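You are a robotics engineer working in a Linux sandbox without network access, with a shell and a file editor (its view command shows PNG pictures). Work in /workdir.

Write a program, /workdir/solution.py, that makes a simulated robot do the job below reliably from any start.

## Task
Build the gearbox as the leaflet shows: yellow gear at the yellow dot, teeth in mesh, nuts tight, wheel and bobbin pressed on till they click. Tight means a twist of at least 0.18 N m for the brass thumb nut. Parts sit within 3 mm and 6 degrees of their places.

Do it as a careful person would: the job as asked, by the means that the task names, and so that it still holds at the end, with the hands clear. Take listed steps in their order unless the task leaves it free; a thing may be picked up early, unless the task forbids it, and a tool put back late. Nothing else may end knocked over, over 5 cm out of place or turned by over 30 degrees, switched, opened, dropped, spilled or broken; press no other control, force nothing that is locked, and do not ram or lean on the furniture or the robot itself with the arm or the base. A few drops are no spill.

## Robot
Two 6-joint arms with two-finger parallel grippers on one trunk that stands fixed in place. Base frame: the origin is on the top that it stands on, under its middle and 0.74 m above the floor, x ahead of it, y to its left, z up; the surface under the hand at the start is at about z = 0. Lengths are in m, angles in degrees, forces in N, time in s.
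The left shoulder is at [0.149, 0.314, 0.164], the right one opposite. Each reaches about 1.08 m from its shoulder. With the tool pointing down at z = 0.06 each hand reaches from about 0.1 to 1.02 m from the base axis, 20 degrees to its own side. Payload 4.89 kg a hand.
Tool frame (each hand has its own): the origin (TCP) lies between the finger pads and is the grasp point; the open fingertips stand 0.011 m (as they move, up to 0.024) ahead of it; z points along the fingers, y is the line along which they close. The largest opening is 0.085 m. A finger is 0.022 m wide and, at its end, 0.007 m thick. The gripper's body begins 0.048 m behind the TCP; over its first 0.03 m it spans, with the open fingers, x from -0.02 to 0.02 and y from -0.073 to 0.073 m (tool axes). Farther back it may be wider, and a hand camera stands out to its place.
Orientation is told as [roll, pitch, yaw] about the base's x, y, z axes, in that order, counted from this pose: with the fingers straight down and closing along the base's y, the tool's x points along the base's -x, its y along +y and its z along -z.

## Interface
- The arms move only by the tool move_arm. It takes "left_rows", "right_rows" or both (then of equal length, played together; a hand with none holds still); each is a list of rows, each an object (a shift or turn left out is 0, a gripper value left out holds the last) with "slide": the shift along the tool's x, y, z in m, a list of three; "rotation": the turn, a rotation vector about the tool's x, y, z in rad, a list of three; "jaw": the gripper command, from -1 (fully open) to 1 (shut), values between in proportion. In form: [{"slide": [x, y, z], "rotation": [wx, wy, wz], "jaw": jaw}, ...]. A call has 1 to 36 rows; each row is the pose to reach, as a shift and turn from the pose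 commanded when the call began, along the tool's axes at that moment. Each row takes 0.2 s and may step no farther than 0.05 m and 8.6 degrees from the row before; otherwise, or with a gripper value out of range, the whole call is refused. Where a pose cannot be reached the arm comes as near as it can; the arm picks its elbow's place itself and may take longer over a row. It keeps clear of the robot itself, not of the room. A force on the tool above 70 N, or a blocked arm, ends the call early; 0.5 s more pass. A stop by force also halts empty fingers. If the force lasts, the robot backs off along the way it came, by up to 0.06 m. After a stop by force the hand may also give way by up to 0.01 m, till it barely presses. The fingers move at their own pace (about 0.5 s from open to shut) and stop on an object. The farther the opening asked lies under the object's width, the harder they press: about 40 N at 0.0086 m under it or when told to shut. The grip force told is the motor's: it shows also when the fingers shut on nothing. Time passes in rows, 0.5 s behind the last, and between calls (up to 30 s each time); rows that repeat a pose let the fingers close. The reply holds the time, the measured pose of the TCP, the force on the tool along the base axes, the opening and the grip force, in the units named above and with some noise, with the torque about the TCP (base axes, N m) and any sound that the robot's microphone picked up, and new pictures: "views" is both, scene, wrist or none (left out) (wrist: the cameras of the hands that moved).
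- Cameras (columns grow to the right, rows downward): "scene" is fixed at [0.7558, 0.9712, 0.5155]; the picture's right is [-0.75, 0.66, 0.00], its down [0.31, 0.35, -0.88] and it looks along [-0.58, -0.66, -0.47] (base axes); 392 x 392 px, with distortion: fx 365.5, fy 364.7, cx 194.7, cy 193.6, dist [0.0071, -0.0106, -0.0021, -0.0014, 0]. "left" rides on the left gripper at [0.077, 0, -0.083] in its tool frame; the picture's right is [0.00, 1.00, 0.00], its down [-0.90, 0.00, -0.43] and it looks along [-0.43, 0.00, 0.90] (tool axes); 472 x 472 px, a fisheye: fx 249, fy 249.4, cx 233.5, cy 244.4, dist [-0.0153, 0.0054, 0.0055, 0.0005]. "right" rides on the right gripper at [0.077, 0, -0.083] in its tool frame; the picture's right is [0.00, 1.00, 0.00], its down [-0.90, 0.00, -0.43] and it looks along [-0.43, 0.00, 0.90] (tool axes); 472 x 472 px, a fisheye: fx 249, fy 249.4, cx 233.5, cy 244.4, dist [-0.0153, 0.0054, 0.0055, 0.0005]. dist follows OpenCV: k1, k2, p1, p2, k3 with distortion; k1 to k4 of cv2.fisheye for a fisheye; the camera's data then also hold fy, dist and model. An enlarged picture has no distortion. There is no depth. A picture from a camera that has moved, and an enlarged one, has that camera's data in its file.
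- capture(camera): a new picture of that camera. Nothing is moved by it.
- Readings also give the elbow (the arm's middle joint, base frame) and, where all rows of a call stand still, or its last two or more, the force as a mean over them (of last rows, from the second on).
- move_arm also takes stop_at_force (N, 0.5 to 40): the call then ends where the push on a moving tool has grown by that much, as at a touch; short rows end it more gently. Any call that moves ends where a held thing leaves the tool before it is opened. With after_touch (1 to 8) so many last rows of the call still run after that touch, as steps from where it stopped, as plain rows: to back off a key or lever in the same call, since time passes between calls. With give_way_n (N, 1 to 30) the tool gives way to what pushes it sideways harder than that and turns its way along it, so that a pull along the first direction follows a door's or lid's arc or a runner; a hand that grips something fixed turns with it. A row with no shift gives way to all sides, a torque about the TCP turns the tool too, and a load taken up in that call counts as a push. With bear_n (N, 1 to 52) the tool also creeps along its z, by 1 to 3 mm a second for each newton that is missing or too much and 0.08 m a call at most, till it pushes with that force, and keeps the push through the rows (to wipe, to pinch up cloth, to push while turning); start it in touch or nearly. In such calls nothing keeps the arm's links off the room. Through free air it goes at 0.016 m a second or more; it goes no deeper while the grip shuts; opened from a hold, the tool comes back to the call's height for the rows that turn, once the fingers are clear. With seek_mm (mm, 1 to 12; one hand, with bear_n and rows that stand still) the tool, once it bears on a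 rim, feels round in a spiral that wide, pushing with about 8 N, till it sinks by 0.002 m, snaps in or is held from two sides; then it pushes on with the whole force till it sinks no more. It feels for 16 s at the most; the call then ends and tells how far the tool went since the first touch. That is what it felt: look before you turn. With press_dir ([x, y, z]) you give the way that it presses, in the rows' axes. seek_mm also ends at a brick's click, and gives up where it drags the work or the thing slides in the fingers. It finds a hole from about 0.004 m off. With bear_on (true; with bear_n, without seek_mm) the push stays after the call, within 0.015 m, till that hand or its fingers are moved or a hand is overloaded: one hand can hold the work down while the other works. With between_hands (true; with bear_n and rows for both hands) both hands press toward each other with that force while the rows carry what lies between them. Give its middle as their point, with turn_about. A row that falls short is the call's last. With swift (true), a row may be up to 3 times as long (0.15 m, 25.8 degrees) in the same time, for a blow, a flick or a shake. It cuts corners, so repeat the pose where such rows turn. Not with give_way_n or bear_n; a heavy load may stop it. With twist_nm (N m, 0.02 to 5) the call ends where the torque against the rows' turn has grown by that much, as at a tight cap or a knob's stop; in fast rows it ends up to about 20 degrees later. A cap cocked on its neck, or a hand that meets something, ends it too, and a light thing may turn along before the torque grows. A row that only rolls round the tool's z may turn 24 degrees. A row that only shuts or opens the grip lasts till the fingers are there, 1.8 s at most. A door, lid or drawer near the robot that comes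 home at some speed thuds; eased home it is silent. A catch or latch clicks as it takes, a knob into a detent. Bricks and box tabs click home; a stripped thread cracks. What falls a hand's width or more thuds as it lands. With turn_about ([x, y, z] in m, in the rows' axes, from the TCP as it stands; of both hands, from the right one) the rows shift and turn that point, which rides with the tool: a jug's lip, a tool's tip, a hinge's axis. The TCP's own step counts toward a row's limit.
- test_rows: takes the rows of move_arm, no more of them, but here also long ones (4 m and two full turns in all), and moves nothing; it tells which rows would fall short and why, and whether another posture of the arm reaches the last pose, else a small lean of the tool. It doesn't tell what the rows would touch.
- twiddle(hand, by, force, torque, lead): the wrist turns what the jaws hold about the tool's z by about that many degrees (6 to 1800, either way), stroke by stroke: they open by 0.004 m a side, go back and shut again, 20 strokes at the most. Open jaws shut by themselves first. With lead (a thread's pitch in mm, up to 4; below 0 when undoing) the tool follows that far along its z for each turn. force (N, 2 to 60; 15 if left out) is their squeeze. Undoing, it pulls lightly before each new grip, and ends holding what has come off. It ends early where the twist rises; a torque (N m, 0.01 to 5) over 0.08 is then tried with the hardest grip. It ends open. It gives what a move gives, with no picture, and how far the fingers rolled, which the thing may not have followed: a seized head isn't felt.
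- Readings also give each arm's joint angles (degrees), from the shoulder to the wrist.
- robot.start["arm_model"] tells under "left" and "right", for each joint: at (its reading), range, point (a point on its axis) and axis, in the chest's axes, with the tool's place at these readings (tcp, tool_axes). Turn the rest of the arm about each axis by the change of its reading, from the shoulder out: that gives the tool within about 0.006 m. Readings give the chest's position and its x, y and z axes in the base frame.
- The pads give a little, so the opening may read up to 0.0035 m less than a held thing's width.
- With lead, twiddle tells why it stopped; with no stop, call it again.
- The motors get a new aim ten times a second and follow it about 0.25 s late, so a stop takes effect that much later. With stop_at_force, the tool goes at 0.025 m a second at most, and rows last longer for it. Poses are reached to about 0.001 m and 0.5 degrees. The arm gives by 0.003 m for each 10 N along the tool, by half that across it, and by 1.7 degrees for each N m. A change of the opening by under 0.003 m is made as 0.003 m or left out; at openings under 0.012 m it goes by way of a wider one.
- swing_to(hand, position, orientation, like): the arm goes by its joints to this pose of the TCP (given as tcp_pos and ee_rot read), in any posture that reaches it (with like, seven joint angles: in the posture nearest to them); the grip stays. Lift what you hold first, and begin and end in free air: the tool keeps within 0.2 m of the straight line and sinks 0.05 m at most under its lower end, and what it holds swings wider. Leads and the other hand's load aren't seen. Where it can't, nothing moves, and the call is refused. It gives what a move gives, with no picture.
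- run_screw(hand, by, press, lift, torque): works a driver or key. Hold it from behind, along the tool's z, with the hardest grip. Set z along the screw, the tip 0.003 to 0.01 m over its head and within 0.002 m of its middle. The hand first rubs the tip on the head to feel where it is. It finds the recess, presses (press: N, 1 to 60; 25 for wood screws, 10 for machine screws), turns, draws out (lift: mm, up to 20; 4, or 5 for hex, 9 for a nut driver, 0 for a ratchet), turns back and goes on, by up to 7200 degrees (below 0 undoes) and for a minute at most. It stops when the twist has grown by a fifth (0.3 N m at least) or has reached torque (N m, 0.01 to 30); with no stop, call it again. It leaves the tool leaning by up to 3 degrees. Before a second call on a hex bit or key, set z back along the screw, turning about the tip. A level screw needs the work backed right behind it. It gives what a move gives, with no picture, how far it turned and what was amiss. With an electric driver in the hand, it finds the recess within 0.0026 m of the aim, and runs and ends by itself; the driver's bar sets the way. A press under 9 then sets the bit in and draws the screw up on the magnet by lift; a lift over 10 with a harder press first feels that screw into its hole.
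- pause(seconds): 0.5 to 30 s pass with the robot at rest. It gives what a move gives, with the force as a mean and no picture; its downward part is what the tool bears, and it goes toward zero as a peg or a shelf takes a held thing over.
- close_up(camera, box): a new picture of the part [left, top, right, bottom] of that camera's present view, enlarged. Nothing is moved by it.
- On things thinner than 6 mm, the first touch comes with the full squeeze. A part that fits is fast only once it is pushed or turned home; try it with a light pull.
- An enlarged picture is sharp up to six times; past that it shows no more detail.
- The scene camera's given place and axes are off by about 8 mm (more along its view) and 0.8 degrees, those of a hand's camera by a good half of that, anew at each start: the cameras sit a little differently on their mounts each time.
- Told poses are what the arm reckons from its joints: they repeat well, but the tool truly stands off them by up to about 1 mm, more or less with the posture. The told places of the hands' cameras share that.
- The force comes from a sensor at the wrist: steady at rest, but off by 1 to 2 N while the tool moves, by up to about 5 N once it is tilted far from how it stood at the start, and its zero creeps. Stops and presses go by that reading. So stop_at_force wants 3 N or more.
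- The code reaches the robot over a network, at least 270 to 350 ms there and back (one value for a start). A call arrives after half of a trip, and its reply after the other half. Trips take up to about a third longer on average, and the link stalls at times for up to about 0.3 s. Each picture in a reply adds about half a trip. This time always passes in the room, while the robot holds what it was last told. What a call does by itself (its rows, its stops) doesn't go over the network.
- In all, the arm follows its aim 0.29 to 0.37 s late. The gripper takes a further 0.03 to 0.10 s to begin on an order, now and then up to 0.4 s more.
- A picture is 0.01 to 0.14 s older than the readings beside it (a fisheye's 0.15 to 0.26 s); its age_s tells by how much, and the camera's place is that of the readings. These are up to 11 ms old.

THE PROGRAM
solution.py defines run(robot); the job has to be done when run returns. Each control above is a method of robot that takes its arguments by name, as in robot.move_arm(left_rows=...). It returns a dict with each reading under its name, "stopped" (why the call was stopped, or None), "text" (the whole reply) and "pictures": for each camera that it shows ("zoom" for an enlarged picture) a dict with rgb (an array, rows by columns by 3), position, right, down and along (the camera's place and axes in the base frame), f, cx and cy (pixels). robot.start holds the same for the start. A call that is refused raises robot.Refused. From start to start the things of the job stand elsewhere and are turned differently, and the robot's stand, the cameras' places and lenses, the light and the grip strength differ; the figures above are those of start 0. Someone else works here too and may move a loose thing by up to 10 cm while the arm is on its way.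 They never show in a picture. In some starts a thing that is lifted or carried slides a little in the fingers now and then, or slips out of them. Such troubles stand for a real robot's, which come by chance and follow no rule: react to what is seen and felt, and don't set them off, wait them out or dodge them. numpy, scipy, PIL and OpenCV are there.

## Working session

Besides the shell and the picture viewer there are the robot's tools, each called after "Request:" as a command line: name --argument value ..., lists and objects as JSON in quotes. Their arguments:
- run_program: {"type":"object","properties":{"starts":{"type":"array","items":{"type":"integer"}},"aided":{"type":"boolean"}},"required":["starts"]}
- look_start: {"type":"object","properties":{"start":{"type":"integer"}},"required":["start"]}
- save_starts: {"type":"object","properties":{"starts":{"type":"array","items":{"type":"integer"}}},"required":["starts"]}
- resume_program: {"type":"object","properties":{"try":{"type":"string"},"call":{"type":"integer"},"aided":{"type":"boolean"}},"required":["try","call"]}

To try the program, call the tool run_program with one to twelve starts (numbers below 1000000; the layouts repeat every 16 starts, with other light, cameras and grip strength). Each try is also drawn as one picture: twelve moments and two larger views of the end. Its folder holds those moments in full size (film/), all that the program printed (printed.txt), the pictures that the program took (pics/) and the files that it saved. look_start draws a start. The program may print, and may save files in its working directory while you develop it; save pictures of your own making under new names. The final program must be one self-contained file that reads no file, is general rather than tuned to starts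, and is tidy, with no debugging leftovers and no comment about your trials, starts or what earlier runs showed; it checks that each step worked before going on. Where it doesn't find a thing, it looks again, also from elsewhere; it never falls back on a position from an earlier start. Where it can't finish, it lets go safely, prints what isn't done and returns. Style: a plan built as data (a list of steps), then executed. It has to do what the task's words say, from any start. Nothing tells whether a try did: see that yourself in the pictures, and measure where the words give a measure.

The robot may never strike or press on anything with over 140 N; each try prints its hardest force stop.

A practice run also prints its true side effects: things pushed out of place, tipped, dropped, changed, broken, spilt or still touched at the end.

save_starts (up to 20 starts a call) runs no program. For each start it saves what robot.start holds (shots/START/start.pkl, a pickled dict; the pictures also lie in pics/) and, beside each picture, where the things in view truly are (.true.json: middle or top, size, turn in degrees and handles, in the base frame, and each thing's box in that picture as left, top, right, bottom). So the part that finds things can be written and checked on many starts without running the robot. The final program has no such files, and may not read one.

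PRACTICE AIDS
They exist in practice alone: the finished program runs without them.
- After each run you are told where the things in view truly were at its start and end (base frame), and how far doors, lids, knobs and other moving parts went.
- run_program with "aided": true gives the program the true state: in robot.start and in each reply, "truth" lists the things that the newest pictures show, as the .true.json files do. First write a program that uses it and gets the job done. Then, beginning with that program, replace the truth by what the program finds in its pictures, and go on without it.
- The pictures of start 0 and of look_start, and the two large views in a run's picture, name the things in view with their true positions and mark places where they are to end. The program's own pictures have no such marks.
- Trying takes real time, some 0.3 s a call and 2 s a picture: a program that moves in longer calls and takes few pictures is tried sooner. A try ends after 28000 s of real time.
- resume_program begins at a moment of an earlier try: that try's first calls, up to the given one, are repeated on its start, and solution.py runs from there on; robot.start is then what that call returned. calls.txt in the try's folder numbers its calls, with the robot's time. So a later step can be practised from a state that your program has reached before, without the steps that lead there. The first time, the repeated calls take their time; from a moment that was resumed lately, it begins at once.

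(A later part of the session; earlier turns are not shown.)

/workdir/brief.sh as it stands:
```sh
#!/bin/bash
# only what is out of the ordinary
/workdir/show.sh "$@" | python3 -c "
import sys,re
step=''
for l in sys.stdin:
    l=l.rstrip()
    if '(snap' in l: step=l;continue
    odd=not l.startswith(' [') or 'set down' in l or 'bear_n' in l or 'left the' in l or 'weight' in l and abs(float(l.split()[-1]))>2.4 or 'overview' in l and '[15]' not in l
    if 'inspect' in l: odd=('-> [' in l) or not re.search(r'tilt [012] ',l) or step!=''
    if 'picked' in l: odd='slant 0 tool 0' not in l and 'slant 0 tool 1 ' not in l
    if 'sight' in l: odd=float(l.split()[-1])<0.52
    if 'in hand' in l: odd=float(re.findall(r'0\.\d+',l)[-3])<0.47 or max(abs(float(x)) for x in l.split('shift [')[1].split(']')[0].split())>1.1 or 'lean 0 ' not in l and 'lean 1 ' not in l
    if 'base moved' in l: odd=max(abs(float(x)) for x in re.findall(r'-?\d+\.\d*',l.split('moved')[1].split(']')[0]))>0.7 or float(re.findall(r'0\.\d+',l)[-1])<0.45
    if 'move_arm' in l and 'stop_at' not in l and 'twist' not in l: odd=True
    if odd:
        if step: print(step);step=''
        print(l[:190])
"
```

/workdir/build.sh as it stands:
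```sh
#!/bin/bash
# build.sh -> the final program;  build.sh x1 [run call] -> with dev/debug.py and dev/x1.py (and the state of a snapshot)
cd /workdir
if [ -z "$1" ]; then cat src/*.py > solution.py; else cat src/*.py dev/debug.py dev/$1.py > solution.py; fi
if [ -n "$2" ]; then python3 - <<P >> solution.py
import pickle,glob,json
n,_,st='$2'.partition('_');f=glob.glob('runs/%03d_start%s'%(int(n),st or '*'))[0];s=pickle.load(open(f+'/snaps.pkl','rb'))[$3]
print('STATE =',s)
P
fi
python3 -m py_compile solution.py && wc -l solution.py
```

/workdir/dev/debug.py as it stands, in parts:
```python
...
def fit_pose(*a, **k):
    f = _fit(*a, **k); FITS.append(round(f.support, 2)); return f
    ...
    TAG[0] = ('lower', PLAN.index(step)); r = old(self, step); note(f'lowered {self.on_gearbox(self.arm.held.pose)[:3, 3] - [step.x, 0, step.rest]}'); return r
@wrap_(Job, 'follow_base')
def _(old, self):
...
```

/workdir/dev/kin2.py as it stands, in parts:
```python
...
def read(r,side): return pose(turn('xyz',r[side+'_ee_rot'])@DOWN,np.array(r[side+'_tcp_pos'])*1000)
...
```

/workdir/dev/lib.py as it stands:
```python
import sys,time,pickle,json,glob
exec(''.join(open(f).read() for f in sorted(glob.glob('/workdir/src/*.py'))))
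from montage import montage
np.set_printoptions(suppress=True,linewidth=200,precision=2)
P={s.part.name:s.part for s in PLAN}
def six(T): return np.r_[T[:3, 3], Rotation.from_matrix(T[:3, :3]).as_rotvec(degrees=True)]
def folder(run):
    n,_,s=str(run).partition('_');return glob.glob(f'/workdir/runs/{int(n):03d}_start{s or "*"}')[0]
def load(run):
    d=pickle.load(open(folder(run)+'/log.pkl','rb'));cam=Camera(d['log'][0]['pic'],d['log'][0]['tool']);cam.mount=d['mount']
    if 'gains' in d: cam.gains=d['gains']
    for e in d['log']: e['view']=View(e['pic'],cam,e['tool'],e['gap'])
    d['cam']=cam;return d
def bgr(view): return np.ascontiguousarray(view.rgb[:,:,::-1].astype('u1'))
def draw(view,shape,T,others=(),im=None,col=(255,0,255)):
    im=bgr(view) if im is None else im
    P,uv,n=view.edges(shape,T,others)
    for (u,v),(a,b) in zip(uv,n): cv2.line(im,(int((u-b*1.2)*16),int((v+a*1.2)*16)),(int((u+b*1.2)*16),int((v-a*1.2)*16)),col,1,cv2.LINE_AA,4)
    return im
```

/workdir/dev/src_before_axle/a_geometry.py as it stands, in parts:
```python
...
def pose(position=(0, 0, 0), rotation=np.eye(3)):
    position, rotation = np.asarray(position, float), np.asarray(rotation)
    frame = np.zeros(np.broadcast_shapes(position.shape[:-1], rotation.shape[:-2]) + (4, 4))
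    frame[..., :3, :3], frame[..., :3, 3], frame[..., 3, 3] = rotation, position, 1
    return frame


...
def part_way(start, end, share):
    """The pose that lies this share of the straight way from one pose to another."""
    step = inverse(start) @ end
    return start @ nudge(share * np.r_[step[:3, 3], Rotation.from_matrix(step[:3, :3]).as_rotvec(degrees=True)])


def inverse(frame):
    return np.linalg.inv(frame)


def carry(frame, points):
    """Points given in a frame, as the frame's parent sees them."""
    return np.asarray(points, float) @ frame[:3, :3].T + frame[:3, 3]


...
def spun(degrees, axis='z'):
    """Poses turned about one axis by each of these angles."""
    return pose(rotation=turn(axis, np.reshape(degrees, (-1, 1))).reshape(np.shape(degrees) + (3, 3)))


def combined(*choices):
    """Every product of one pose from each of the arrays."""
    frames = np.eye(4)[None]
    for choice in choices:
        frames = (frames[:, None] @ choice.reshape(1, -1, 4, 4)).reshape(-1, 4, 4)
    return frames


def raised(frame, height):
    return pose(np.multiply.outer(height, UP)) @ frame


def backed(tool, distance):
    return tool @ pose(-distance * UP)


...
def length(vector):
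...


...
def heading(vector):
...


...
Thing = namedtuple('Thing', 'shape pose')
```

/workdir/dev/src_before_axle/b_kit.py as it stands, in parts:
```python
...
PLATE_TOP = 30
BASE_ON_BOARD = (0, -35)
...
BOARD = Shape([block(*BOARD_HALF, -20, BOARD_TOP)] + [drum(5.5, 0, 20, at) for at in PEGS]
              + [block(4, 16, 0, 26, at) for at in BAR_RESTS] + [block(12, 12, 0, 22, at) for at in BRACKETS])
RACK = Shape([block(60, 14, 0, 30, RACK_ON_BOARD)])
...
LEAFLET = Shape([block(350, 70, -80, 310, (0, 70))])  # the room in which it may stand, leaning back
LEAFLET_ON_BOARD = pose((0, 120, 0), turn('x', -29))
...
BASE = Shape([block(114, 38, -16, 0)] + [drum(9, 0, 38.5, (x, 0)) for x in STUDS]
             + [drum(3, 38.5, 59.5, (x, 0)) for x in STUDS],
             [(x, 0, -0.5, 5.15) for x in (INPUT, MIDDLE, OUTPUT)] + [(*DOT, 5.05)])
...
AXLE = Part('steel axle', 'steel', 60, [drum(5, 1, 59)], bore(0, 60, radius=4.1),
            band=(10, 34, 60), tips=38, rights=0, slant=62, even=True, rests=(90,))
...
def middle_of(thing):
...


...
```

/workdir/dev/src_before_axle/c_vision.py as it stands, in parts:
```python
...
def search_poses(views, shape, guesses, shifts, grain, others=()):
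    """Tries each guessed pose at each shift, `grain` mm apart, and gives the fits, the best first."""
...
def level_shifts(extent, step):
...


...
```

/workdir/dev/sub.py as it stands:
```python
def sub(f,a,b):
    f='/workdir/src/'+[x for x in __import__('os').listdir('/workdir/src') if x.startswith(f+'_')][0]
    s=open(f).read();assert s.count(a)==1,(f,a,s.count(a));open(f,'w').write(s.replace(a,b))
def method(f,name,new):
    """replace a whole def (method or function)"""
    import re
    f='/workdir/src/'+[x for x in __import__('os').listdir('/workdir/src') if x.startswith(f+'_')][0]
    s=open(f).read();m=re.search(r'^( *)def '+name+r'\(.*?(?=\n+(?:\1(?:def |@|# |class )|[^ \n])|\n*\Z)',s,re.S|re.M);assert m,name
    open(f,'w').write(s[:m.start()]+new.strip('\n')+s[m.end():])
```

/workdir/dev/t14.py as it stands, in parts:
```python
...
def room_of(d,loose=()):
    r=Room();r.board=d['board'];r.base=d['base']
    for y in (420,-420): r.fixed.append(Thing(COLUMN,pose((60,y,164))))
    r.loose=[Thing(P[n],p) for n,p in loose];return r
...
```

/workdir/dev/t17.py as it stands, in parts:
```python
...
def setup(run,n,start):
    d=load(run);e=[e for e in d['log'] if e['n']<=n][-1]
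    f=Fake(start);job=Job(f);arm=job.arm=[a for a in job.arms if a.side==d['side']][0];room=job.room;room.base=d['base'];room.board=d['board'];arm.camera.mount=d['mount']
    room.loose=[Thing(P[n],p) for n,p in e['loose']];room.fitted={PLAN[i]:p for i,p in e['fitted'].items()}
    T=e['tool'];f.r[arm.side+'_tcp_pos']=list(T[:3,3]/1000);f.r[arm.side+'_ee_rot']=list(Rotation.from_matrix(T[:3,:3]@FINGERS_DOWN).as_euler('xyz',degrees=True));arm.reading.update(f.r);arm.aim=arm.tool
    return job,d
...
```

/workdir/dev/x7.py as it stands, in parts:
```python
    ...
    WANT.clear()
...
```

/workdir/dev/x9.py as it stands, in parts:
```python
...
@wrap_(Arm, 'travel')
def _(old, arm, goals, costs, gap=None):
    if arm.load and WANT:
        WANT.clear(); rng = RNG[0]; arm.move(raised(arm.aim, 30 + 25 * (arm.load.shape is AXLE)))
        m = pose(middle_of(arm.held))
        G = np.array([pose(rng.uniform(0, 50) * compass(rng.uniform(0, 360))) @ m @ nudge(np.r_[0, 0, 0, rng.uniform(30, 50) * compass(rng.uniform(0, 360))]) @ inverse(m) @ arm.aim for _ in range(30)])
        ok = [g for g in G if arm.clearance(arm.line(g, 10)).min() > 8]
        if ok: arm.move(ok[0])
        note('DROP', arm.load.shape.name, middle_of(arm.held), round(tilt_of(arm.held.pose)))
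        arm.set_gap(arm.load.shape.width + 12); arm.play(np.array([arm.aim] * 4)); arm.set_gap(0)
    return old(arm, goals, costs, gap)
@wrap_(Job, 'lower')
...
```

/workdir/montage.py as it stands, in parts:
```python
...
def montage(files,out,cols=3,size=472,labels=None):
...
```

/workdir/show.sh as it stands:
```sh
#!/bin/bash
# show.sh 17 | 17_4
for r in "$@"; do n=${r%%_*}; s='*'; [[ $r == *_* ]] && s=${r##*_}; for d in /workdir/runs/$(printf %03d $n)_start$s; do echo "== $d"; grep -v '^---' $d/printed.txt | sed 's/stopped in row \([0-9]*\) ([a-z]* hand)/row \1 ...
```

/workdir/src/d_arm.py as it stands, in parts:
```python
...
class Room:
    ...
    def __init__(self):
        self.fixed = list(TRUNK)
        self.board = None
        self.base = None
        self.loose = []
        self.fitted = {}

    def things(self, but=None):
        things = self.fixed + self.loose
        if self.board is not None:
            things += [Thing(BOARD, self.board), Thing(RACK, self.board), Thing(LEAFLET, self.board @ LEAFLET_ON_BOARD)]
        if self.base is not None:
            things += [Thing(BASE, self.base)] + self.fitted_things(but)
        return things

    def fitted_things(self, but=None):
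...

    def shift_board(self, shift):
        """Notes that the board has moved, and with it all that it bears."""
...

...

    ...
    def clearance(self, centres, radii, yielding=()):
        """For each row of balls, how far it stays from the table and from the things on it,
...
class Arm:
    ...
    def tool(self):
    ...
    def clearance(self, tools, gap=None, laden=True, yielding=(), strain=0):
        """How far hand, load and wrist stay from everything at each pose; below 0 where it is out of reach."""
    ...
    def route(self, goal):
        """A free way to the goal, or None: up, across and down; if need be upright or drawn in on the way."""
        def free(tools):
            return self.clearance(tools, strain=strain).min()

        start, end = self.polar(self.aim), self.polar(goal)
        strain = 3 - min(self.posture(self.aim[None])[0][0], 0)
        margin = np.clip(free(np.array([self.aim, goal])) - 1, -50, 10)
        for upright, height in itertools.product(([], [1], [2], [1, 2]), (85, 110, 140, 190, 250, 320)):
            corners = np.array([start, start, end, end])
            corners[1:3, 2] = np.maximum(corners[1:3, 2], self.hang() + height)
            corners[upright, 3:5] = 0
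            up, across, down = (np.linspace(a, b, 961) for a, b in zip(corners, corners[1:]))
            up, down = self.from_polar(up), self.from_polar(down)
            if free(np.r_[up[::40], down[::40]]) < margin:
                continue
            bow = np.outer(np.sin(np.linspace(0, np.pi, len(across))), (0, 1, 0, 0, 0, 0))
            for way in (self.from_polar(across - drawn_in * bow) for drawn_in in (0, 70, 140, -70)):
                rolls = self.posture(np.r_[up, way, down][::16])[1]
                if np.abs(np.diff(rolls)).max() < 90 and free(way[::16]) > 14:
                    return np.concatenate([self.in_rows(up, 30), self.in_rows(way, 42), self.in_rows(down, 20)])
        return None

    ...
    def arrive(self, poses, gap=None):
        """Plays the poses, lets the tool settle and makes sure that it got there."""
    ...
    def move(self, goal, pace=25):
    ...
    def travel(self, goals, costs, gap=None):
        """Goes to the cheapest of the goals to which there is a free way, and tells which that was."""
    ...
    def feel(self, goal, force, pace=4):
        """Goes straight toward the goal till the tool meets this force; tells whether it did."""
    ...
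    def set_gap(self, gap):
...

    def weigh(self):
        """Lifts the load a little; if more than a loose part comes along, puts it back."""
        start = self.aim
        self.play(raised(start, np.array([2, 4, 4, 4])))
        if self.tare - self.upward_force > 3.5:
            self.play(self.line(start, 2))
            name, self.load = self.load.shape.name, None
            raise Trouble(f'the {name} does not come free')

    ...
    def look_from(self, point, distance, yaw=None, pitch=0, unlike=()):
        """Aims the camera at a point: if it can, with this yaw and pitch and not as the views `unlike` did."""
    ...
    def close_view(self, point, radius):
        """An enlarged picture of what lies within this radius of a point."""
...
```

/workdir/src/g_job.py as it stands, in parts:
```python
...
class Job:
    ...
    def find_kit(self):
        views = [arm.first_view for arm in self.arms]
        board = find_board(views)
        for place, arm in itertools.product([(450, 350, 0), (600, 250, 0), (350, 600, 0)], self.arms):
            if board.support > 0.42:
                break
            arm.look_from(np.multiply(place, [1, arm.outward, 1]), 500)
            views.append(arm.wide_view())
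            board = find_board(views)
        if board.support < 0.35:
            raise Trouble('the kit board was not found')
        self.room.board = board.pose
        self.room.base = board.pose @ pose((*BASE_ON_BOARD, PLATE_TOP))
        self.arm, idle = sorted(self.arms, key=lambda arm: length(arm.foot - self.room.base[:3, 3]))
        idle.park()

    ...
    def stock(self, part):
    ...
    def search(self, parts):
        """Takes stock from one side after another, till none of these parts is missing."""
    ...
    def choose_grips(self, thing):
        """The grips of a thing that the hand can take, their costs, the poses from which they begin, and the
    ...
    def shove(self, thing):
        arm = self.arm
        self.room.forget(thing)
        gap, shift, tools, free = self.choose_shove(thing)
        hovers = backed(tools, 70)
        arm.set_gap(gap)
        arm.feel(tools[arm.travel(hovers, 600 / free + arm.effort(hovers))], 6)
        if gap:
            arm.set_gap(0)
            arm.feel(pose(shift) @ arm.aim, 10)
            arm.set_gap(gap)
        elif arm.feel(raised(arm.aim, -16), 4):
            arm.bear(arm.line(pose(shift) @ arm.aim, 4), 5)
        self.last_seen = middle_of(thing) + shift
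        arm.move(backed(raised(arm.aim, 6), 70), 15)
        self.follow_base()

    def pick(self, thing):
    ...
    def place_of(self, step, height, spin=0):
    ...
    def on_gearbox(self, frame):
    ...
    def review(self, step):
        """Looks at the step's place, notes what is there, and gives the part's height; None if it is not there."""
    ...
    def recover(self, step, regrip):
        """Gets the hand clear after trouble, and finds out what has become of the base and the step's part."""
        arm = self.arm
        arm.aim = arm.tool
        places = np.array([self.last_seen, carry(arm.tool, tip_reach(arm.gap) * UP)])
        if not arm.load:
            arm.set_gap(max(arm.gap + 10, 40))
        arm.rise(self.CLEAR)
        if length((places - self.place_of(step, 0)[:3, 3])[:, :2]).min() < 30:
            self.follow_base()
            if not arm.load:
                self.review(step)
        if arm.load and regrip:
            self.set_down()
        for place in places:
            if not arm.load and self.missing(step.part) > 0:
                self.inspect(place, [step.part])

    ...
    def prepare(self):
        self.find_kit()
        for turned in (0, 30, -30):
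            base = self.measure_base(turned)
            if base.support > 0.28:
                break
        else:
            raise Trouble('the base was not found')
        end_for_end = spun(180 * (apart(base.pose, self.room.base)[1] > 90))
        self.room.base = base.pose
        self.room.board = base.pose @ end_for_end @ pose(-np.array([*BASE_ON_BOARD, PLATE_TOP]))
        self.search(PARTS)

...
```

```bash
cd /workdir && cat > dev/t41.py <<'E'
exec(open('dev/t17.py').read().rsplit('if __name__',1)[0])
for run,n in (('28_94',79),('28_92',78)):
    job,d=setup(run,n,int(run.split('_')[1])%16);arm=job.arm
    e=[e for e in d['log'] if e['n']<=n][-1]
    import pickle
    s=pickle.load(open(folder(run)+'/snaps.pkl','rb'))[n]
    job.room.base=np.array(s['base']);job.room.board=np.array(s['board']);job.room.loose=[Thing(P[k],np.array(p)) for k,p in s['loose']]
    arm.reading[arm.side+'_finger_gap']=e['gap']/1000
    th=min(job.stock(AXLE),key=lambda t:length(middle_of(t)-arm.tool[:3,3]))
    g,costs,h,gap=job.choose_grips(th);r=arm.route(h[costs.argmin()])
    fine=np.concatenate([[part_way(a,b,s) for s in np.arange(0,1,.1)] for a,b in zip(r,r[1:])])
    print(run,e['gap'],gap,np.round(job.on_gearbox(r)[:,:3,3]).tolist())
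    print(arm.clearance(fine,e['gap']).reshape(-1,10).min(1).round());print(arm.clearance(fine,gap).reshape(-1,10).min(1).round())
E
python3 dev/t41.py
./show.sh 21 22 28 | python3 -c "
import sys,re,collections
import numpy as np
R=collections.defaultdict(list);cur=None
for l in sys.stdin:
    if l.startswith('=='):run=l.split('/')[-1].strip()
    m=re.search(r'picked (.*) slant (\d+).*middle \[(.*)\]',l)
    if m:cur=[m[1],float(m[3].split()[1]),0,run]
    m=re.search(r'in hand.*shift \[(.*?)\]',l)
    if m and cur:cur[2]+=float(m[1].split()[1])
    if 'bear_n' in l and cur and len(cur)==4:cur.append('C')
    if 'lowered' in l and cur:R[cur[0]].append(cur);cur=None
for k,v in R.items():print(k,' '.join(f'{c[1]+c[2]:.1f}'+('C' if len(c)>4 else '') for c in v))
"
```

```text
28_94 85.3 23 [[206.0, -53.0, 66.0], [171.0, -38.0, 68.0], [135.0, -25.0, 70.0], [98.0, -13.0, 72.0], [61.0, -1.0, 74.0], [25.0, 12.0, 77.0], [-10.0, 27.0, 79.0], [-45.0, 44.0, 81.0], [-79.0, 61.0, 84.0], [-114.0, 78.0, 86.0], [-149.0, 93.0, 88.0], [-185.0, 105.0, 89.0]]
[41. 37. 32. 19. 20. 50. 24. 15. 18. 34. 35.]
[41. 22.  4. -1.  8. 46. 43. 37. 37. 33. 18.]
28_92 85.0 23 [[235.0, -144.0, 66.0], [216.0, -114.0, 67.0], [195.0, -87.0, 68.0], [171.0, -65.0, 69.0], [147.0, -45.0, 71.0], [123.0, -30.0, 72.0], [99.0, -17.0, 73.0], [77.0, -6.0, 74.0], [55.0, 3.0, 76.0], [35.0, 11.0, 77.0], [17.0, 18.0, 78.0], [-1.0, 26.0, 79.0], [-18.0, 35.0, 80.0], [-36.0, 44.0, 82.0], [-55.0, 55.0, 83.0], [-75.0, 66.0, 84.0], [-98.0, 77.0, 85.0], [-124.0, 88.0, 87.0], [-153.0, 98.0, 88.0], [-185.0, 105.0, 89.0]]
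[72. 67. 55. 51. 44. 31. 21. 22. 35. 56. 63. 65. 53. 42. 32. 29. 30. 33. 34.]
[60. 50. 44. 38. 17.  1. -2.  8. 29. 46. 51. 53. 52. 44. 41. 41. 42. 20. 18.]
steel axle 0.1 0.4 0.1 0.1 -0.1 0.0 0.1 0.2 0.1 -0.1 0.0 -0.1 0.1 0.1 0.1 0.1 0.2 0.2 0.2 0.1 0.4 -0.3 -0.1 0.0 0.4 0.2 0.3 0.2 0.1 0.0 0.2 0.0 0.1 0.3 0.1 0.2 0.3 0.2 0.3 0.2 0.2 0.2 0.3 0.4 0.3 0.3 0.2 0.1 0.1 0.1 -0.1 0.1 0.0 -0.1
white spacer 0.2 0.1 0.1 0.2 0.3 -0.1 0.1 0.3 0.3 0.3 0.3 0.2 0.2 0.2 0.1 0.3 0.4 -0.1 0.0 0.3 0.2 -0.1 0.1C 0.3 0.4 -0.1 0.1 0.5 0.6 0.2 0.1 0.2 0.1 -0.1 0.1
blue double gear 0.1 0.0 0.2 0.0 0.2 0.3 0.1 0.1 0.4 0.0 0.1 0.1 0.2 0.1 0.4 0.3 0.1 0.0
large red gear -0.1 0.1 -0.2 0.1 0.4 0.0 0.1 0.4 0.1 0.1 0.2 0.3 0.1 0.3 0.2 0.0 0.0
small yellow gear 0.0 0.2 -0.2 -0.1 0.1 0.1 -0.2 0.4 0.0 0.2 0.3 0.2 0.3 0.1 -0.1 0.0 0.2
teal bridge bar -0.3 0.0 -0.3 0.0 -0.1 -0.1 -0.1 0.2 -0.3 -0.2 -0.1 0.0 -0.2 0.3 0.0 -0.1 -0.3
brass thumb nut 0.0 0.1 0.3 0.3 0.0 0.0 0.1 0.4 0.3 0.3 0.1 0.2 0.1 0.1 0.5 0.5 0.0 -0.1 0.1 0.1 0.1 0.1 0.2 0.2 0.0 0.1 0.5 0.6 0.3 0.3 0.1 0.1 0.1 0.1
green bobbin 0.1 0.2C -0.1C 0.1C 0.2C 0.3 0.0C 0.4C 0.0 0.1 0.1 0.2 0.1 0.5 0.3 0.1 0.1C
black hand wheel 0.0C 0.1 -0.1 0.2C 0.2C 0.2 0.0 0.4C 0.0C 0.3 0.1C 0.2C 0.1 0.3C 0.2C 0.0 0.1C
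```

```bash
cd /workdir && cat dev/fake.py; ls dev; grep -n "travel(\|arrive(\|\.play(" src/*.py | cut -c1-150
```

```text
# a kinematic stand-in for the robot, to catch plain errors offline
import pickle,sys
src=open('/workdir/solution.py').read();exec(src)
class Fake:
    class Refused(Exception):pass
    def __init__(s,n):
        s.start=pickle.load(open(f'/workdir/shots/{n}/start.pkl','rb'));s.r=dict(s.start);s.r['pictures']={};s.rows=0
    def move_arm(s,**k):
        side='left' if 'left_rows' in k else 'right';rows=k[side+'_rows'];assert 1<=len(rows)<=36
        T0=pose(1000*np.array(s.r[side+'_tcp_pos']),turn('xyz',s.r[side+'_ee_rot'])@FINGERS_DOWN);P=T0
        for r in rows:
            T=T0@nudge(np.r_[np.array(r['slide'])*1000,np.degrees(r['rotation'])]);d,a=apart(P,T);assert d<50 and a<8.6,(d,a);P=T;s.rows+=1
            if 'jaw' in r:s.r[side+'_finger_gap']=.0425*(1-r['jaw'])
        s.r[side+'_tcp_pos']=list(T[:3,3]/1000);s.r[side+'_ee_rot']=list(Rotation.from_matrix(T[:3,:3]@FINGERS_DOWN).as_euler('xyz',degrees=True));s.r['stopped']=None
        return dict(s.r)
if __name__=='__main__':
  for n in (8,13):
    f=Fake(n);job=Job(f);t=time.time();job.find_kit();print(job.arm.side,f.rows,time.time()-t)
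    g=job.room.base
    for yaw, pitch, distance in ((0, 0, 250), (0, 25, 330), (90, 12, 250), (180, 0, 250), (180, 25, 220)):
        job.arm.look_from(g[:3,3],distance,heading(g[:3,0])+yaw,pitch);print(carry(inverse(g),job.arm.tool[:3,3]),job.arm.polar(job.arm.tool),f.rows,round(time.time()-t,1))
    for x in (-320, -160, 0, 160, 320):
        job.arm.look_from(carry(job.room.board, (x, -50, 0)), 290, heading(job.room.board[:3, 1]), 25);print(carry(inverse(g),job.arm.tool[:3,3]),job.arm.polar(job.arm.tool),f.rows,round(time.time()-t,1))
base0.py
cal1.py
cal2.py
cmp.py
debug.py
e1.py
e2.py
e3.py
e4.py
fake.py
kin.py
kin2.py
lib.py
m13.npy
m3.py
m4.py
m5.py
m6.py
m7.py
meas.py
src_before_axle
sub.py
t1.py
t10.py
t11.py
t12.py
t13.py
t14.py
t15.py
t16.py
t17.py
t18.py
t19.py
t2.py
t20.py
t21.py
t22.py
t23.py
t24.py
t25.py
t26.py
t27.py
t28.py
t29.py
t3.py
t30.py
t31.py
t32.py
t33.py
t34.py
t35.py
t36.py
t37.py
t38.py
t39.py
t4.py
t40.py
t41.py
t5.py
t6.py
t7.py
t8.py
t9.py
v.py
x0.py
x1.py
x2.py
x3.py
x4.py
x5.py
x6.py
x7.py
x8.py
x9.py
src/d_arm.py:255:    def arrive(self, poses, gap=None):
src/d_arm.py:257:        stopped = self.play(np.concatenate([poses, poses[-1:]]), gap)['stopped']
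src/d_arm.py:267:        self.arrive(self.line(goal, pace))
src/d_arm.py:269:    def travel(self, goals, costs, gap=None):
src/d_arm.py:274:                self.arrive(np.concatenate([route, goals[index][None]]), gap)
src/d_arm.py:280:        return bool(self.play(self.line(goal, pace), stop_at_force=force)['stopped'])
src/d_arm.py:284:        self.play(np.array(poses), bear_n=force, press_dir=[float(-part) for part in self.aim[2, :3]], **options)
src/d_arm.py:293:            self.play(np.array([raised(start, 3)] * 3))
src/d_arm.py:297:        self.play(self.aim[None], gap)
src/d_arm.py:302:        self.play(raised(start, np.array([2, 4, 4, 4])))
src/d_arm.py:304:            self.play(self.line(start, 2))
src/d_arm.py:319:        self.travel(goals, self.effort(goals))
src/d_arm.py:335:                return self.travel(goals, costs + self.effort(goals))
src/g_job.py:170:        arm.feel(tools[arm.travel(hovers, 600 / free + arm.effort(hovers))], 6)
src/g_job.py:190:            choice = arm.travel(hovers, costs, gap)
src/g_job.py:236:        choice = arm.travel(hovers, np.where(free > 0.3, costs, np.inf))
src/g_job.py:300:                choice = arm.travel(tools, costs)
src/g_job.py:380:        arm.travel(tools, np.where(arm.clearance(tools) > 0.5, arm.effort(tools), np.inf))
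src/g_job.py:405:        held = arm.fits(NUT) and arm.play(arm.aim @ spun(np.arange(0.5, 12, 0.5)), twist_nm=1.3 * TIGHT)['stopped']
```

```bash
cd /workdir && python3 - <<'E'
exec(open('/workdir/dev/sub.py').read())
# room
sub('d','''        self.board = None
        self.base = None
        self.loose = []
        self.fitted = {}
''','''        self.board = self.base = self.leaflet = None
        self.loose = []
        self.fitted = {}

    def place_kit(self, board, base):
        self.board, self.base, self.leaflet = board, base, Thing(LEAFLET, board @ LEAFLET_ON_BOARD)
''')
sub('d','''        things = self.fixed + self.loose
        if self.board is not None:
            things += [Thing(BOARD, self.board), Thing(RACK, self.board), Thing(LEAFLET, self.board @ LEAFLET_ON_BOARD)]
        if self.base is not None:
            things += [Thing(BASE, self.base)] + self.fitted_things(but)
        return things
''','''        if self.board is None:
            return self.fixed
        kit = [Thing(BOARD, self.board), Thing(RACK, self.board), Thing(BASE, self.base), self.leaflet]
        return self.fixed + kit + self.loose + self.fitted_things(but)
''')
sub('g','''        self.room.board = board.pose
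        self.room.base = board.pose @ pose((*BASE_ON_BOARD, PLATE_TOP))
''','''        self.room.place_kit(board.pose, board.pose @ pose((*BASE_ON_BOARD, PLATE_TOP)))
''')
sub('g','''        self.room.base = base.pose
        self.room.board = base.pose @ end_for_end @ pose(-np.array([*BASE_ON_BOARD, PLATE_TOP]))
''','''        self.room.place_kit(base.pose @ end_for_end @ pose(-np.array([*BASE_ON_BOARD, PLATE_TOP])), base.pose)
''')
# routes
sub('d','(85, 110, 140, 190, 250, 320)','(95, 115, 140, 190, 250, 320)')
sub('d','''                if np.abs(np.diff(rolls)).max() < 90 and free(way[::16]) > 14:
''','''                if np.abs(np.diff(rolls)).max() < 90 and free(np.r_[way[::16], raised(way[8::16], -10)]) > 14:
''')
sub('d','''    def arrive(self, poses, gap=None):''','''    def arrive(self, poses):''')
sub('d','''np.concatenate([poses, poses[-1:]]), gap)['stopped']''','''np.concatenate([poses, poses[-1:]]))['stopped']''')
sub('d','''    def travel(self, goals, costs, gap=None):''','''    def travel(self, goals, costs):''')
sub('d','''goals[index][None]]), gap)''','''goals[index][None]]))''')
sub('d','''    def weigh(self):''','''    def ready_fingers(self, gap):
        """Sets the opening of the empty hand, after going up as far as the fingers need room for that."""
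        tools = raised(self.aim, np.arange(0, 121, 15))
        free = np.min([self.clearance(tools, on_the_way, strain=10) for on_the_way in np.linspace(self.gap, gap, 4)], 0)
        if free[0] < 8 < free.max():
            self.move(tools[np.argmax(free > 8)])
        self.set_gap(gap)

    def weigh(self):''')
sub('g','''        arm.set_gap(gap)
        arm.feel(tools[arm.travel(hovers, 600''','''        arm.ready_fingers(gap)
        arm.feel(tools[arm.travel(hovers, 600''')
sub('g','''        arm.move(backed(raised(arm.aim, 6), 70), 15)
        self.follow_base()
''','''        arm.move(backed(raised(arm.aim, 6), 70), 15)
''')
sub('g','''            choice = arm.travel(hovers, costs, gap)
''','''            arm.ready_fingers(gap)
            choice = arm.travel(hovers, costs)
''')
method('g','follow_base','''    def sight_base(self, guess, distance, stray):
        """The base's pose, as two views from this distance show it when it has strayed so far from the guess."""
        views = []
        for x, yaw in ((-70, 0), (70, 180)):
            self.arm.look_from(carry(guess, (x, 0, 0)), distance, heading(guess[:3, 0]) + yaw)
            views.append(self.arm.close_view(carry(guess, (x / 2, 0, 0)), 150 + stray))
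        others = [Thing(step.part, guess @ place) for step, place in self.room.fitted.items()]
        others += [self.arm.held] if self.arm.load else []
        guesses = combined(pose(level_shifts(stray, 32)), guess, spun(np.arange(-6 - stray / 8, 6.1 + stray / 8, 1.5)))
        rough = search_poses(views, BASE, guesses, level_shifts(24, 1.5), 3, others)[0].pose
        fits = [fit_pose(views, BASE, start, (3, 3, 0, 0, 0, 1), others) for start in (guess, rough)]
        return max(fits, key=lambda fit: fit.support)

    def follow_base(self):
        """Measures anew where the base stands, since the board can be pushed along; if need be from farther off."""
        fit = self.sight_base(self.room.base, 220, 0)
        if fit.support < 0.27:
            fit = self.sight_base(self.sight_base(self.room.base, 350, 96).pose, 220, 0)
        if fit.support > 0.27:
            self.room.shift_board(fit.pose @ inverse(self.room.base))
''')
sub('g','''        if length((places - self.place_of(step, 0)[:3, 3])[:, :2]).min() < 30:
            self.follow_base()
            if not arm.load:
                self.review(step)
''','''        at_place = length((places - self.place_of(step, 0)[:3, 3])[:, :2]).min() < 30
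        self.follow_base()
        if at_place and not arm.load:
            self.review(step)
''')
E
sed -i 's/r.base = np.array(s\[.base.\]); r.board = np.array(s\[.board.\])/r.place_kit(np.array(s["board"]), np.array(s["base"]))/' dev/debug.py
sed -i "s/r=Room();r.board=d\['board'\];r.base=d\['base'\]/r=Room();r.place_kit(d['board'],d['base'])/" dev/t14.py
sed -i "s/room.base=d\['base'\];room.board=d\['board'\]/room.place_kit(d['board'],d['base'])/" dev/t17.py
sed -i 's/def _(old, arm, goals, costs, gap=None)/def _(old, arm, goals, costs)/; s/return old(arm, goals, costs, gap)/return old(arm, goals, costs)/' dev/x7.py dev/x9.py
grep -n "place_kit" dev/*.py | cut -c1-120; grep -n "things()" src/*.py | cut -c1-160; grep -n "gap" dev/x7.py; ./build.sh x0 28_94 79; sed -n 78,83p runs/028_start94/calls.txt | cut -c1-200; cat dev/x8.py
```

```text
dev/debug.py:87:    job.arm = [a for a in job.arms if a.side == s['side']][0]; r.place_kit(np.array(s["board"]), np.arra
dev/t14.py:3:    r=Room();r.place_kit(d['board'],d['base'])
dev/t17.py:5:    f=Fake(start);job=Job(f);arm=job.arm=[a for a in job.arms if a.side==d['side']][0];room=job.room;room.p
src/d_arm.py:44:        for shape, frame in [(BOARD, self.board), (RACK, self.board), (BASE, self.base)] + self.fitted_things():
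src/d_arm.py:54:        solids = [Thing(BOARD, self.board), Thing(BASE, self.base)] + self.fitted_things()
src/d_arm.py:63:        for thing in self.things():
src/e_find.py:25:        self.leave_out([thing for thing in room.things() if thing.shape is not BOARD])
src/e_find.py:114:    others = room.things()
src/e_find.py:124:    others = room.things()
src/g_job.py:35:        guess, others, views, fits = self.room.base, self.room.fitted_things(), [], []
src/g_job.py:200:        view, others = arm.close_view(middle_of(thing), part.extent + 12), self.room.things()
src/g_job.py:256:        views, others = [arm.close_view(middle_of(arm.held), part.extent + 15)], self.room.things()
15:            arm.set_gap(arm.load.shape.width + 12); arm.play(np.array([arm.aim] * 4)); arm.set_gap(0)
1842 solution.py
78 192.1 s move_arm
79 192.4 s close_up
80 195.9 s move_arm
81 197.2 s move_arm
82 198.7 s move_arm
83 201.5 s move_arm
Job.TRIES = 4
@wrap_(Job, 'carry_out')
def _(old, job, step):
    if step in job.done: return
    old(job, step); raise Trouble('enough')
```

Request:
resume_program --try "028_start94" --call 80

```text
start 94: the program ran to its end; ended at 1553 s after 461 calls; force stops 1, the hardest at 90 N; side effects: none; picture: runs/029_start94/film.png
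truly, at the start (base frame, m): steel axle middle [0.148, -0.014, 0.048], turned -45.0 degrees; steel axle middle [0.18, -0.046, 0.048], turned -45.0 degrees; steel axle middle [0.212, -0.078, 0.048], turned -45.0 degrees; small yellow gear middle [0.166, -0.138, 0.044], turned -45.0 degrees; blue double gear middle [0.463, -0.35, 0.027], turned -45.0 degrees; white spacer middle [0.365, -0.519, 0.006], turned -9.0 degrees; white spacer middle [0.023, -0.139, 0.02], turned -175.0 degrees; large red gear middle [0.503, -0.519, 0.031], turned 48.0 degrees; teal bridge bar middle [0.343, -0.209, 0.03], turned -45.0 degrees; brass thumb nut middle [0.117, -0.198, 0.022], turned 122.0 degrees; brass thumb nut middle [0.305, -0.49, 0.008], turned 158.0 degrees; black hand wheel middle [0.106, -0.078, 0.023], turned -45.0 degrees; green bobbin middle [0.541, -0.399, 0.029], turned -45.0 degrees; gearbox leaflet middle [0.442, -0.022, 0.133], turned -45.0 degrees; gearbox kit board middle [0.293, -0.258, 0.015], turned -45.0 degrees; gearbox base middle [0.269, -0.283, 0.052], turned -45.0 degrees
truly, at the end (base frame, m): steel axle middle [0.255, -0.237, 0.048], turned -35.0 degrees; small yellow gear middle [0.222, -0.207, 0.06], turned -80.0 degrees; blue double gear middle [0.255, -0.237, 0.043], turned -42.0 degrees; white spacer middle [0.255, -0.237, 0.062], turned -158.0 degrees; large red gear middle [0.289, -0.268, 0.066], turned 84.0 degrees; teal bridge bar middle [0.261, -0.242, 0.073], turned -43.0 degrees; brass thumb nut middle [0.187, -0.175, 0.085], turned 60.0 degrees; brass thumb nut middle [0.335, -0.31, 0.085], turned -118.0 degrees; black hand wheel middle [0.222, -0.207, 0.088], turned -72.0 degrees; green bobbin middle [0.289, -0.268, 0.094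], turned 48.0 degrees
-------------------------------------------------------------------------------------------------------------------------------------------------------------------------------------------------------------------------------------------------------------------------------------------------------------------------------------------------------------------------------------------------------------------------------------------------------------------------------------------------------------------------------------------------------------------------------------------------------------------------------------------------------------------------------------------------------------------------------------------------------------------------------------------------------------------------------------------------------------------------------------------------------------------------------------------------------------------------------------------------------------------------------------------------------------------------------------------------------------------------------------------------------------------------------------------------------------------------------------------------------------------------------------------------------------------------------------------------------------------------------------------------------------------------------------------------------------------------------------------------------------------------------------------------------------------------------------------------------------------------------------------------------------------------------------------------------------------------------------------------------------------------------------------------------------------------------------------------------------------------------------------------------------------------------------------------------------------------------------------------------------------------------------------------------------------------------------------------------------------------------------------------------------------------------------------------------------------------------------------------------------------------------------------------------------------------------------------------------------------------------------------------------------------------------------------------------------------------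--------------------------------------------------------------------------------------------------------------------------
```

```bash
cd /workdir && ./show.sh 29_94 | head -50 | cut -c1-200 | sed "s/'stops so far[^}]*//"; ./brief.sh 29_94 | cut -c1-170 | sed "s/'stops so far[^}]*//" | tail -40
```

```text
== /workdir/runs/029_start94
axle at the yellow dot (snap 81, t 196)
axle at the yellow dot: the steel axle is no longer where it was seen
 [104] base moved [ 0. 0. -0.] [0.04, 0.11, 0.04, 0.22, 0.21, 0.21]
 [108] inspect [212. -77.] steel axle -> [0.03, 0.17]
 [112] inspect [209. -78.] steel axle -> [0.05, 0.21]
 [112] overview (20, 90)
 [127] inspect [212. -78.] steel axle -> [0.07, 0.19]
 [131] inspect [ 184. -174.] steel axle -> [0.19, 0.32]
 [141] inspect [129. 20.] steel axle -> steel axle [128. 23.9 48.4] tilt 12 [0.18, 0.48, 0.11, 0.21, 0.16, 0.6]
 [148] picked steel axle slant 0 tool 12 middle [-0.3 0. 32.3] gap 10.1
 [150] in hand: tool 0 lean 2 shift [ 2.2 -0.1 -0.2] turn [0.3 2.4 0. ] [0.52, 0.5, 0.52]
 [153] sight [-0.1 0.3 10.9] spin 0 support 0.32
 [154] move_arm {'bear_n': 13} {'stopped': None, } gap 10.1 tool [-53.2 0.4 63.3]
 [156] move_arm {'bear_n': 9, 'seek_mm': 2.5} {'stopped': None, } gap 10.1 tool [-53.2 -2.1 61.5]
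 [158] move_arm {'bear_n': 9, 'seek_mm': 5} {'stopped': None, } gap 10.1 tool [-56.4 -5.1 61.4]
axle at the yellow dot: the steel axle does not go on
 [178] base moved [-33.9 22. 2.5] [0.04, 0.08, 0.06, 0.31, 0.45, 0.45]
 [178] set down
 [180] in hand: tool 0 lean 3 shift [ 0.1 0.2 -0.2] turn [-0.1 0.5 0. ] [0.57, 0.57, 0.68]
 [187] inspect [ 326. -527.] steel axle -> steel axle [ 325. -528.4 29.9] tilt 0 [0.74]
 [194] picked steel axle slant 0 tool 0 middle [-0.2 -0.2 32.1] gap 10.1
 [197] in hand: tool 0 lean 0 shift [-0. 0.3 -0.1] turn [ 0. 0.3 -0. ] [0.58, 0.58, 0.58]
 [199] lowered [ 0.3 0.4 -0.2]
 [202] sight [ 0.2 0.3 -0.4] spin -0 support 0.82
middle axle (snap 202, t 535)
middle axle: the steel axle is no longer where it was seen
 [213] base moved [ 0.2 0. -0.1] [0.54, 0.54]
 [221] inspect [161. -10.] steel axle -> steel axle [160.5 -6.3 49.4] tilt 12 [0.41, 0.34, 0.38, 0.35, 0.24, 0.57]
 [228] picked steel axle slant 0 tool 12 middle [-0.4 0.4 32. ] gap 10.1
 [230] in hand: tool 0 lean 2 shift [ 2. -0.5 -0. ] turn [0.4 1.7 0. ] [0.47, 0.47, 0.47]
 [232] lowered [0.2 0.2 0.8]
 [235] sight [0.2 0.1 0.1] spin 0 support 0.69
far axle (snap 235, t 619)
far axle: the steel axle is no longer where it was seen
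 [245] base moved [ 0.2 0.1 -0. ] [0.5, 0.5]
 [249] inspect [129. 20.] steel axle -> [0.13, 0.33]
 [253] inspect [129. 21.] steel axle -> [0.11, 0.32]
 [253] overview (20, 90)
 [267] inspect [129. 20.] steel axle -> [0.11, 0.32]
 [271] inspect [162. -10.] steel axle -> [0.21, 0.24]
 [279] inspect [195. -41.] steel axle -> steel axle [192.7 -37.1 45.2] tilt 10 [0.36, 0.5, 0.38, 0.48, 0.26, 0.41]
 [286] picked steel axle slant 0 tool 10 middle [ 0.6 -0.1 32.1] gap 10.1
 [288] in hand: tool 0 lean 1 shift [ 1.1 0. -0.3] turn [0.2 1.8 0. ] [0.55, 0.6, 0.6]
 [290] lowered [ 0.8 0.3 -3.1]
 [293] sight [-0. 0.2 -1.5] spin -0 support 0.71
spacer on the far axle (snap 293, t 780)
 [300] picked white spacer slant 0 tool 0 middle [-0.8 -0.6 20.4] gap 17.6
 [302] in hand: tool 0 lean 1 shift [-0.2 0.6 0.1] turn [-0. -0.6 -0. ] [0.73, 0.74, 0.74]
 [304] lowered [-0.1 0.7 -0.7]
 [141] inspect [129. 20.] steel axle -> steel axle [128. 23.9 48.4] tilt 12 [0.18, 0.48, 0.11, 0.21, 0.16, 0.6]
 [148] picked steel axle slant 0 tool 12 middle [-0.3 0. 32.3] gap 10.1
 [150] in hand: tool 0 lean 2 shift [ 2.2 -0.1 -0.2] turn [0.3 2.4 0. ] [0.52, 0.5, 0.52]
 [153] sight [-0.1 0.3 10.9] spin 0 support 0.32
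 [154] move_arm {'bear_n': 13} {'stopped': None, } gap 10.1 tool [-53.2 0.4 63.3]
 [156] move_arm {'bear_n': 9, 'seek_mm': 2.5} {'stopped': None, } gap 10.1 tool [-53.2 -2.1 61.5]
 [158] move_arm {'bear_n': 9, 'seek_mm': 5} {'stopped': None, } gap 10.1 tool [-56.4 -5.1 61.4]
axle at the yellow dot: the steel axle does not go on
 [178] base moved [-33.9 22. 2.5] [0.04, 0.08, 0.06, 0.31, 0.45, 0.45]
 [178] set down
 [180] in hand: tool 0 lean 3 shift [ 0.1 0.2 -0.2] turn [-0.1 0.5 0. ] [0.57, 0.57, 0.68]
middle axle (snap 202, t 535)
middle axle: the steel axle is no longer where it was seen
 [221] inspect [161. -10.] steel axle -> steel axle [160.5 -6.3 49.4] tilt 12 [0.41, 0.34, 0.38, 0.35, 0.24, 0.57]
 [228] picked steel axle slant 0 tool 12 middle [-0.4 0.4 32. ] gap 10.1
 [230] in hand: tool 0 lean 2 shift [ 2. -0.5 -0. ] turn [0.4 1.7 0. ] [0.47, 0.47, 0.47]
far axle (snap 235, t 619)
far axle: the steel axle is no longer where it was seen
 [249] inspect [129. 20.] steel axle -> [0.13, 0.33]
 [253] inspect [129. 21.] steel axle -> [0.11, 0.32]
 [253] overview (20, 90)
 [267] inspect [129. 20.] steel axle -> [0.11, 0.32]
 [271] inspect [162. -10.] steel axle -> [0.21, 0.24]
 [279] inspect [195. -41.] steel axle -> steel axle [192.7 -37.1 45.2] tilt 10 [0.36, 0.5, 0.38, 0.48, 0.26, 0.41]
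 [286] picked steel axle slant 0 tool 10 middle [ 0.6 -0.1 32.1] gap 10.1
red gear in mesh on the far axle (snap 321, t 835)
red gear in mesh on the far axle: the large red gear is no longer where it was seen
far nut tight (snap 424, t 1167)
 [432] picked brass thumb nut slant 135 tool 45 middle [ 4.3 0.5 20.7] gap 25.6
 [432] set down
 [435] in hand: tool 45 lean 91 shift [-0. -0.3 -0.4] turn [-0. -0.6 0. ] [0.7, 0.75, 0.74]
 [449] picked brass thumb nut slant 0 tool 2 middle [-0.3 0.5 20. ] gap 26.0
bobbin clicked onto the red gear (snap 474, t 1411)
 [487] move_arm {'bear_n': 13} {'stopped': None, } gap 37.2 tool [37. 0.3 76.7]
hand wheel clicked onto the yellow gear (snap 504, t 1472)
 [511] picked black hand wheel slant 15 tool 15 middle [-5.9 -0.3 19.8] gap 34.0
 [516] sight [ 0.1 0. 10.9] spin -0 support 0.29
 [517] move_arm {'bear_n': 13} {'stopped': None, } gap 34.0 tool [-41.1 0.8 84. ]
 [519] move_arm {'bear_n': 9, 'seek_mm': 2.5} {'stopped': 'row 6: it sank and bears again, or is held from two sides', } gap 34.0 
The gearbox is built.
```

```bash
cd /workdir && cat > dev/t42.py <<'E'
exec(open('dev/lib.py').read())
d=load('29_94');F=[e for e in d['log'] if e['tag']=='follow'];print([e['n'] for e in F])
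s=pickle.load(open(folder('28_94')+'/snaps.pkl','rb'))[79];guess=np.array(s['base']);true=d['base']
print(six(inverse(guess)@true))
ims=[]
for k in (2,8):
    views=[e['view'] for e in F[k:k+2]];stray=96
    t=time.time()
    guesses = combined(pose(level_shifts(stray, 32)), guess, spun(np.arange(-6 - stray / 8, 6.1 + stray / 8, 1.5)))
    R=search_poses(views, BASE, guesses, level_shifts(24, 1.5), 3, [])
    print(len(guesses),time.time()-t)
    for r in R[:5]:
        f=fit_pose(views, BASE, r.pose, (3, 3, 0, 0, 0, 1));print(six(inverse(true)@r.pose)[[0,1,5]],round(r.support,2),six(inverse(true)@f.pose)[[0,1,5]],round(f.support,2))
    print('true',fit_pose(views, BASE, true, (3, 3, 0, 0, 0, 1)).support)
    ims+=[draw(v,BASE,true) for v in views]
montage(ims,'pics/a.png',4,330,list(range(4)))
E
rm -f pics/a.png; python3 dev/t42.py
```

```text
[89, 92, 95, 98, 101, 104, 163, 166, 169, 172, 175, 178, 210, 213, 242, 245, 328, 331, 419, 422, 470, 473, 493, 496, 525, 528]
[-34.    23.13  -0.     0.     0.     2.41]
925 9.047125577926636
[-0.34 -1.51  0.59] 0.39 [-0.73 -0.96  0.55] 0.22
[-0.34 -1.51  2.09] 0.38 [-0.9  -0.93  0.79] 0.22
[-0.34 -1.51 -0.91] 0.35 [-0.56 -1.23  0.09] 0.21
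[ 1.41 -1.94 -0.91] 0.34 [-0.49 -1.26  0.05] 0.21
[-0.7  -1.84  0.59] 0.34 [-0.74 -0.96  0.55] 0.22
true 0.2159549983122196
925 7.3386664390563965
[-2.46 -1.41 -0.91] 0.36 [-0.13 -1.07  0.24] 0.31
[-6.6   0.89  0.59] 0.33 [-5.99 -1.11  0.35] 0.18
[1.54 0.89 2.09] 0.33 [-0.29  1.11  1.79] 0.18
[ 1.63  3.01 -2.41] 0.31 [ 0.64  2.03 -1.52] 0.14
[-1.69 -0.03  3.59] 0.31 [-0.4   0.05  3.11] 0.12
true 0.312336581914043
```

View /workdir/pics/a.png

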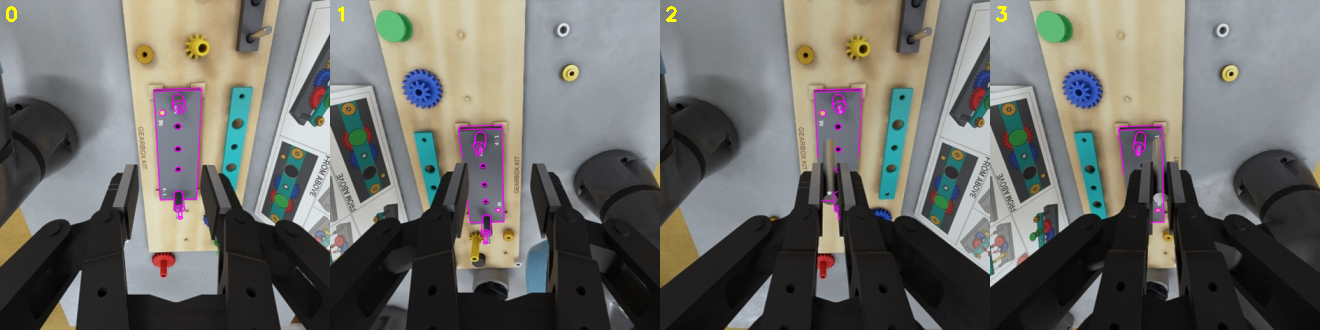

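```bash
cd /workdir && ./build.sh x0
```

```text
1841 solution.py
```

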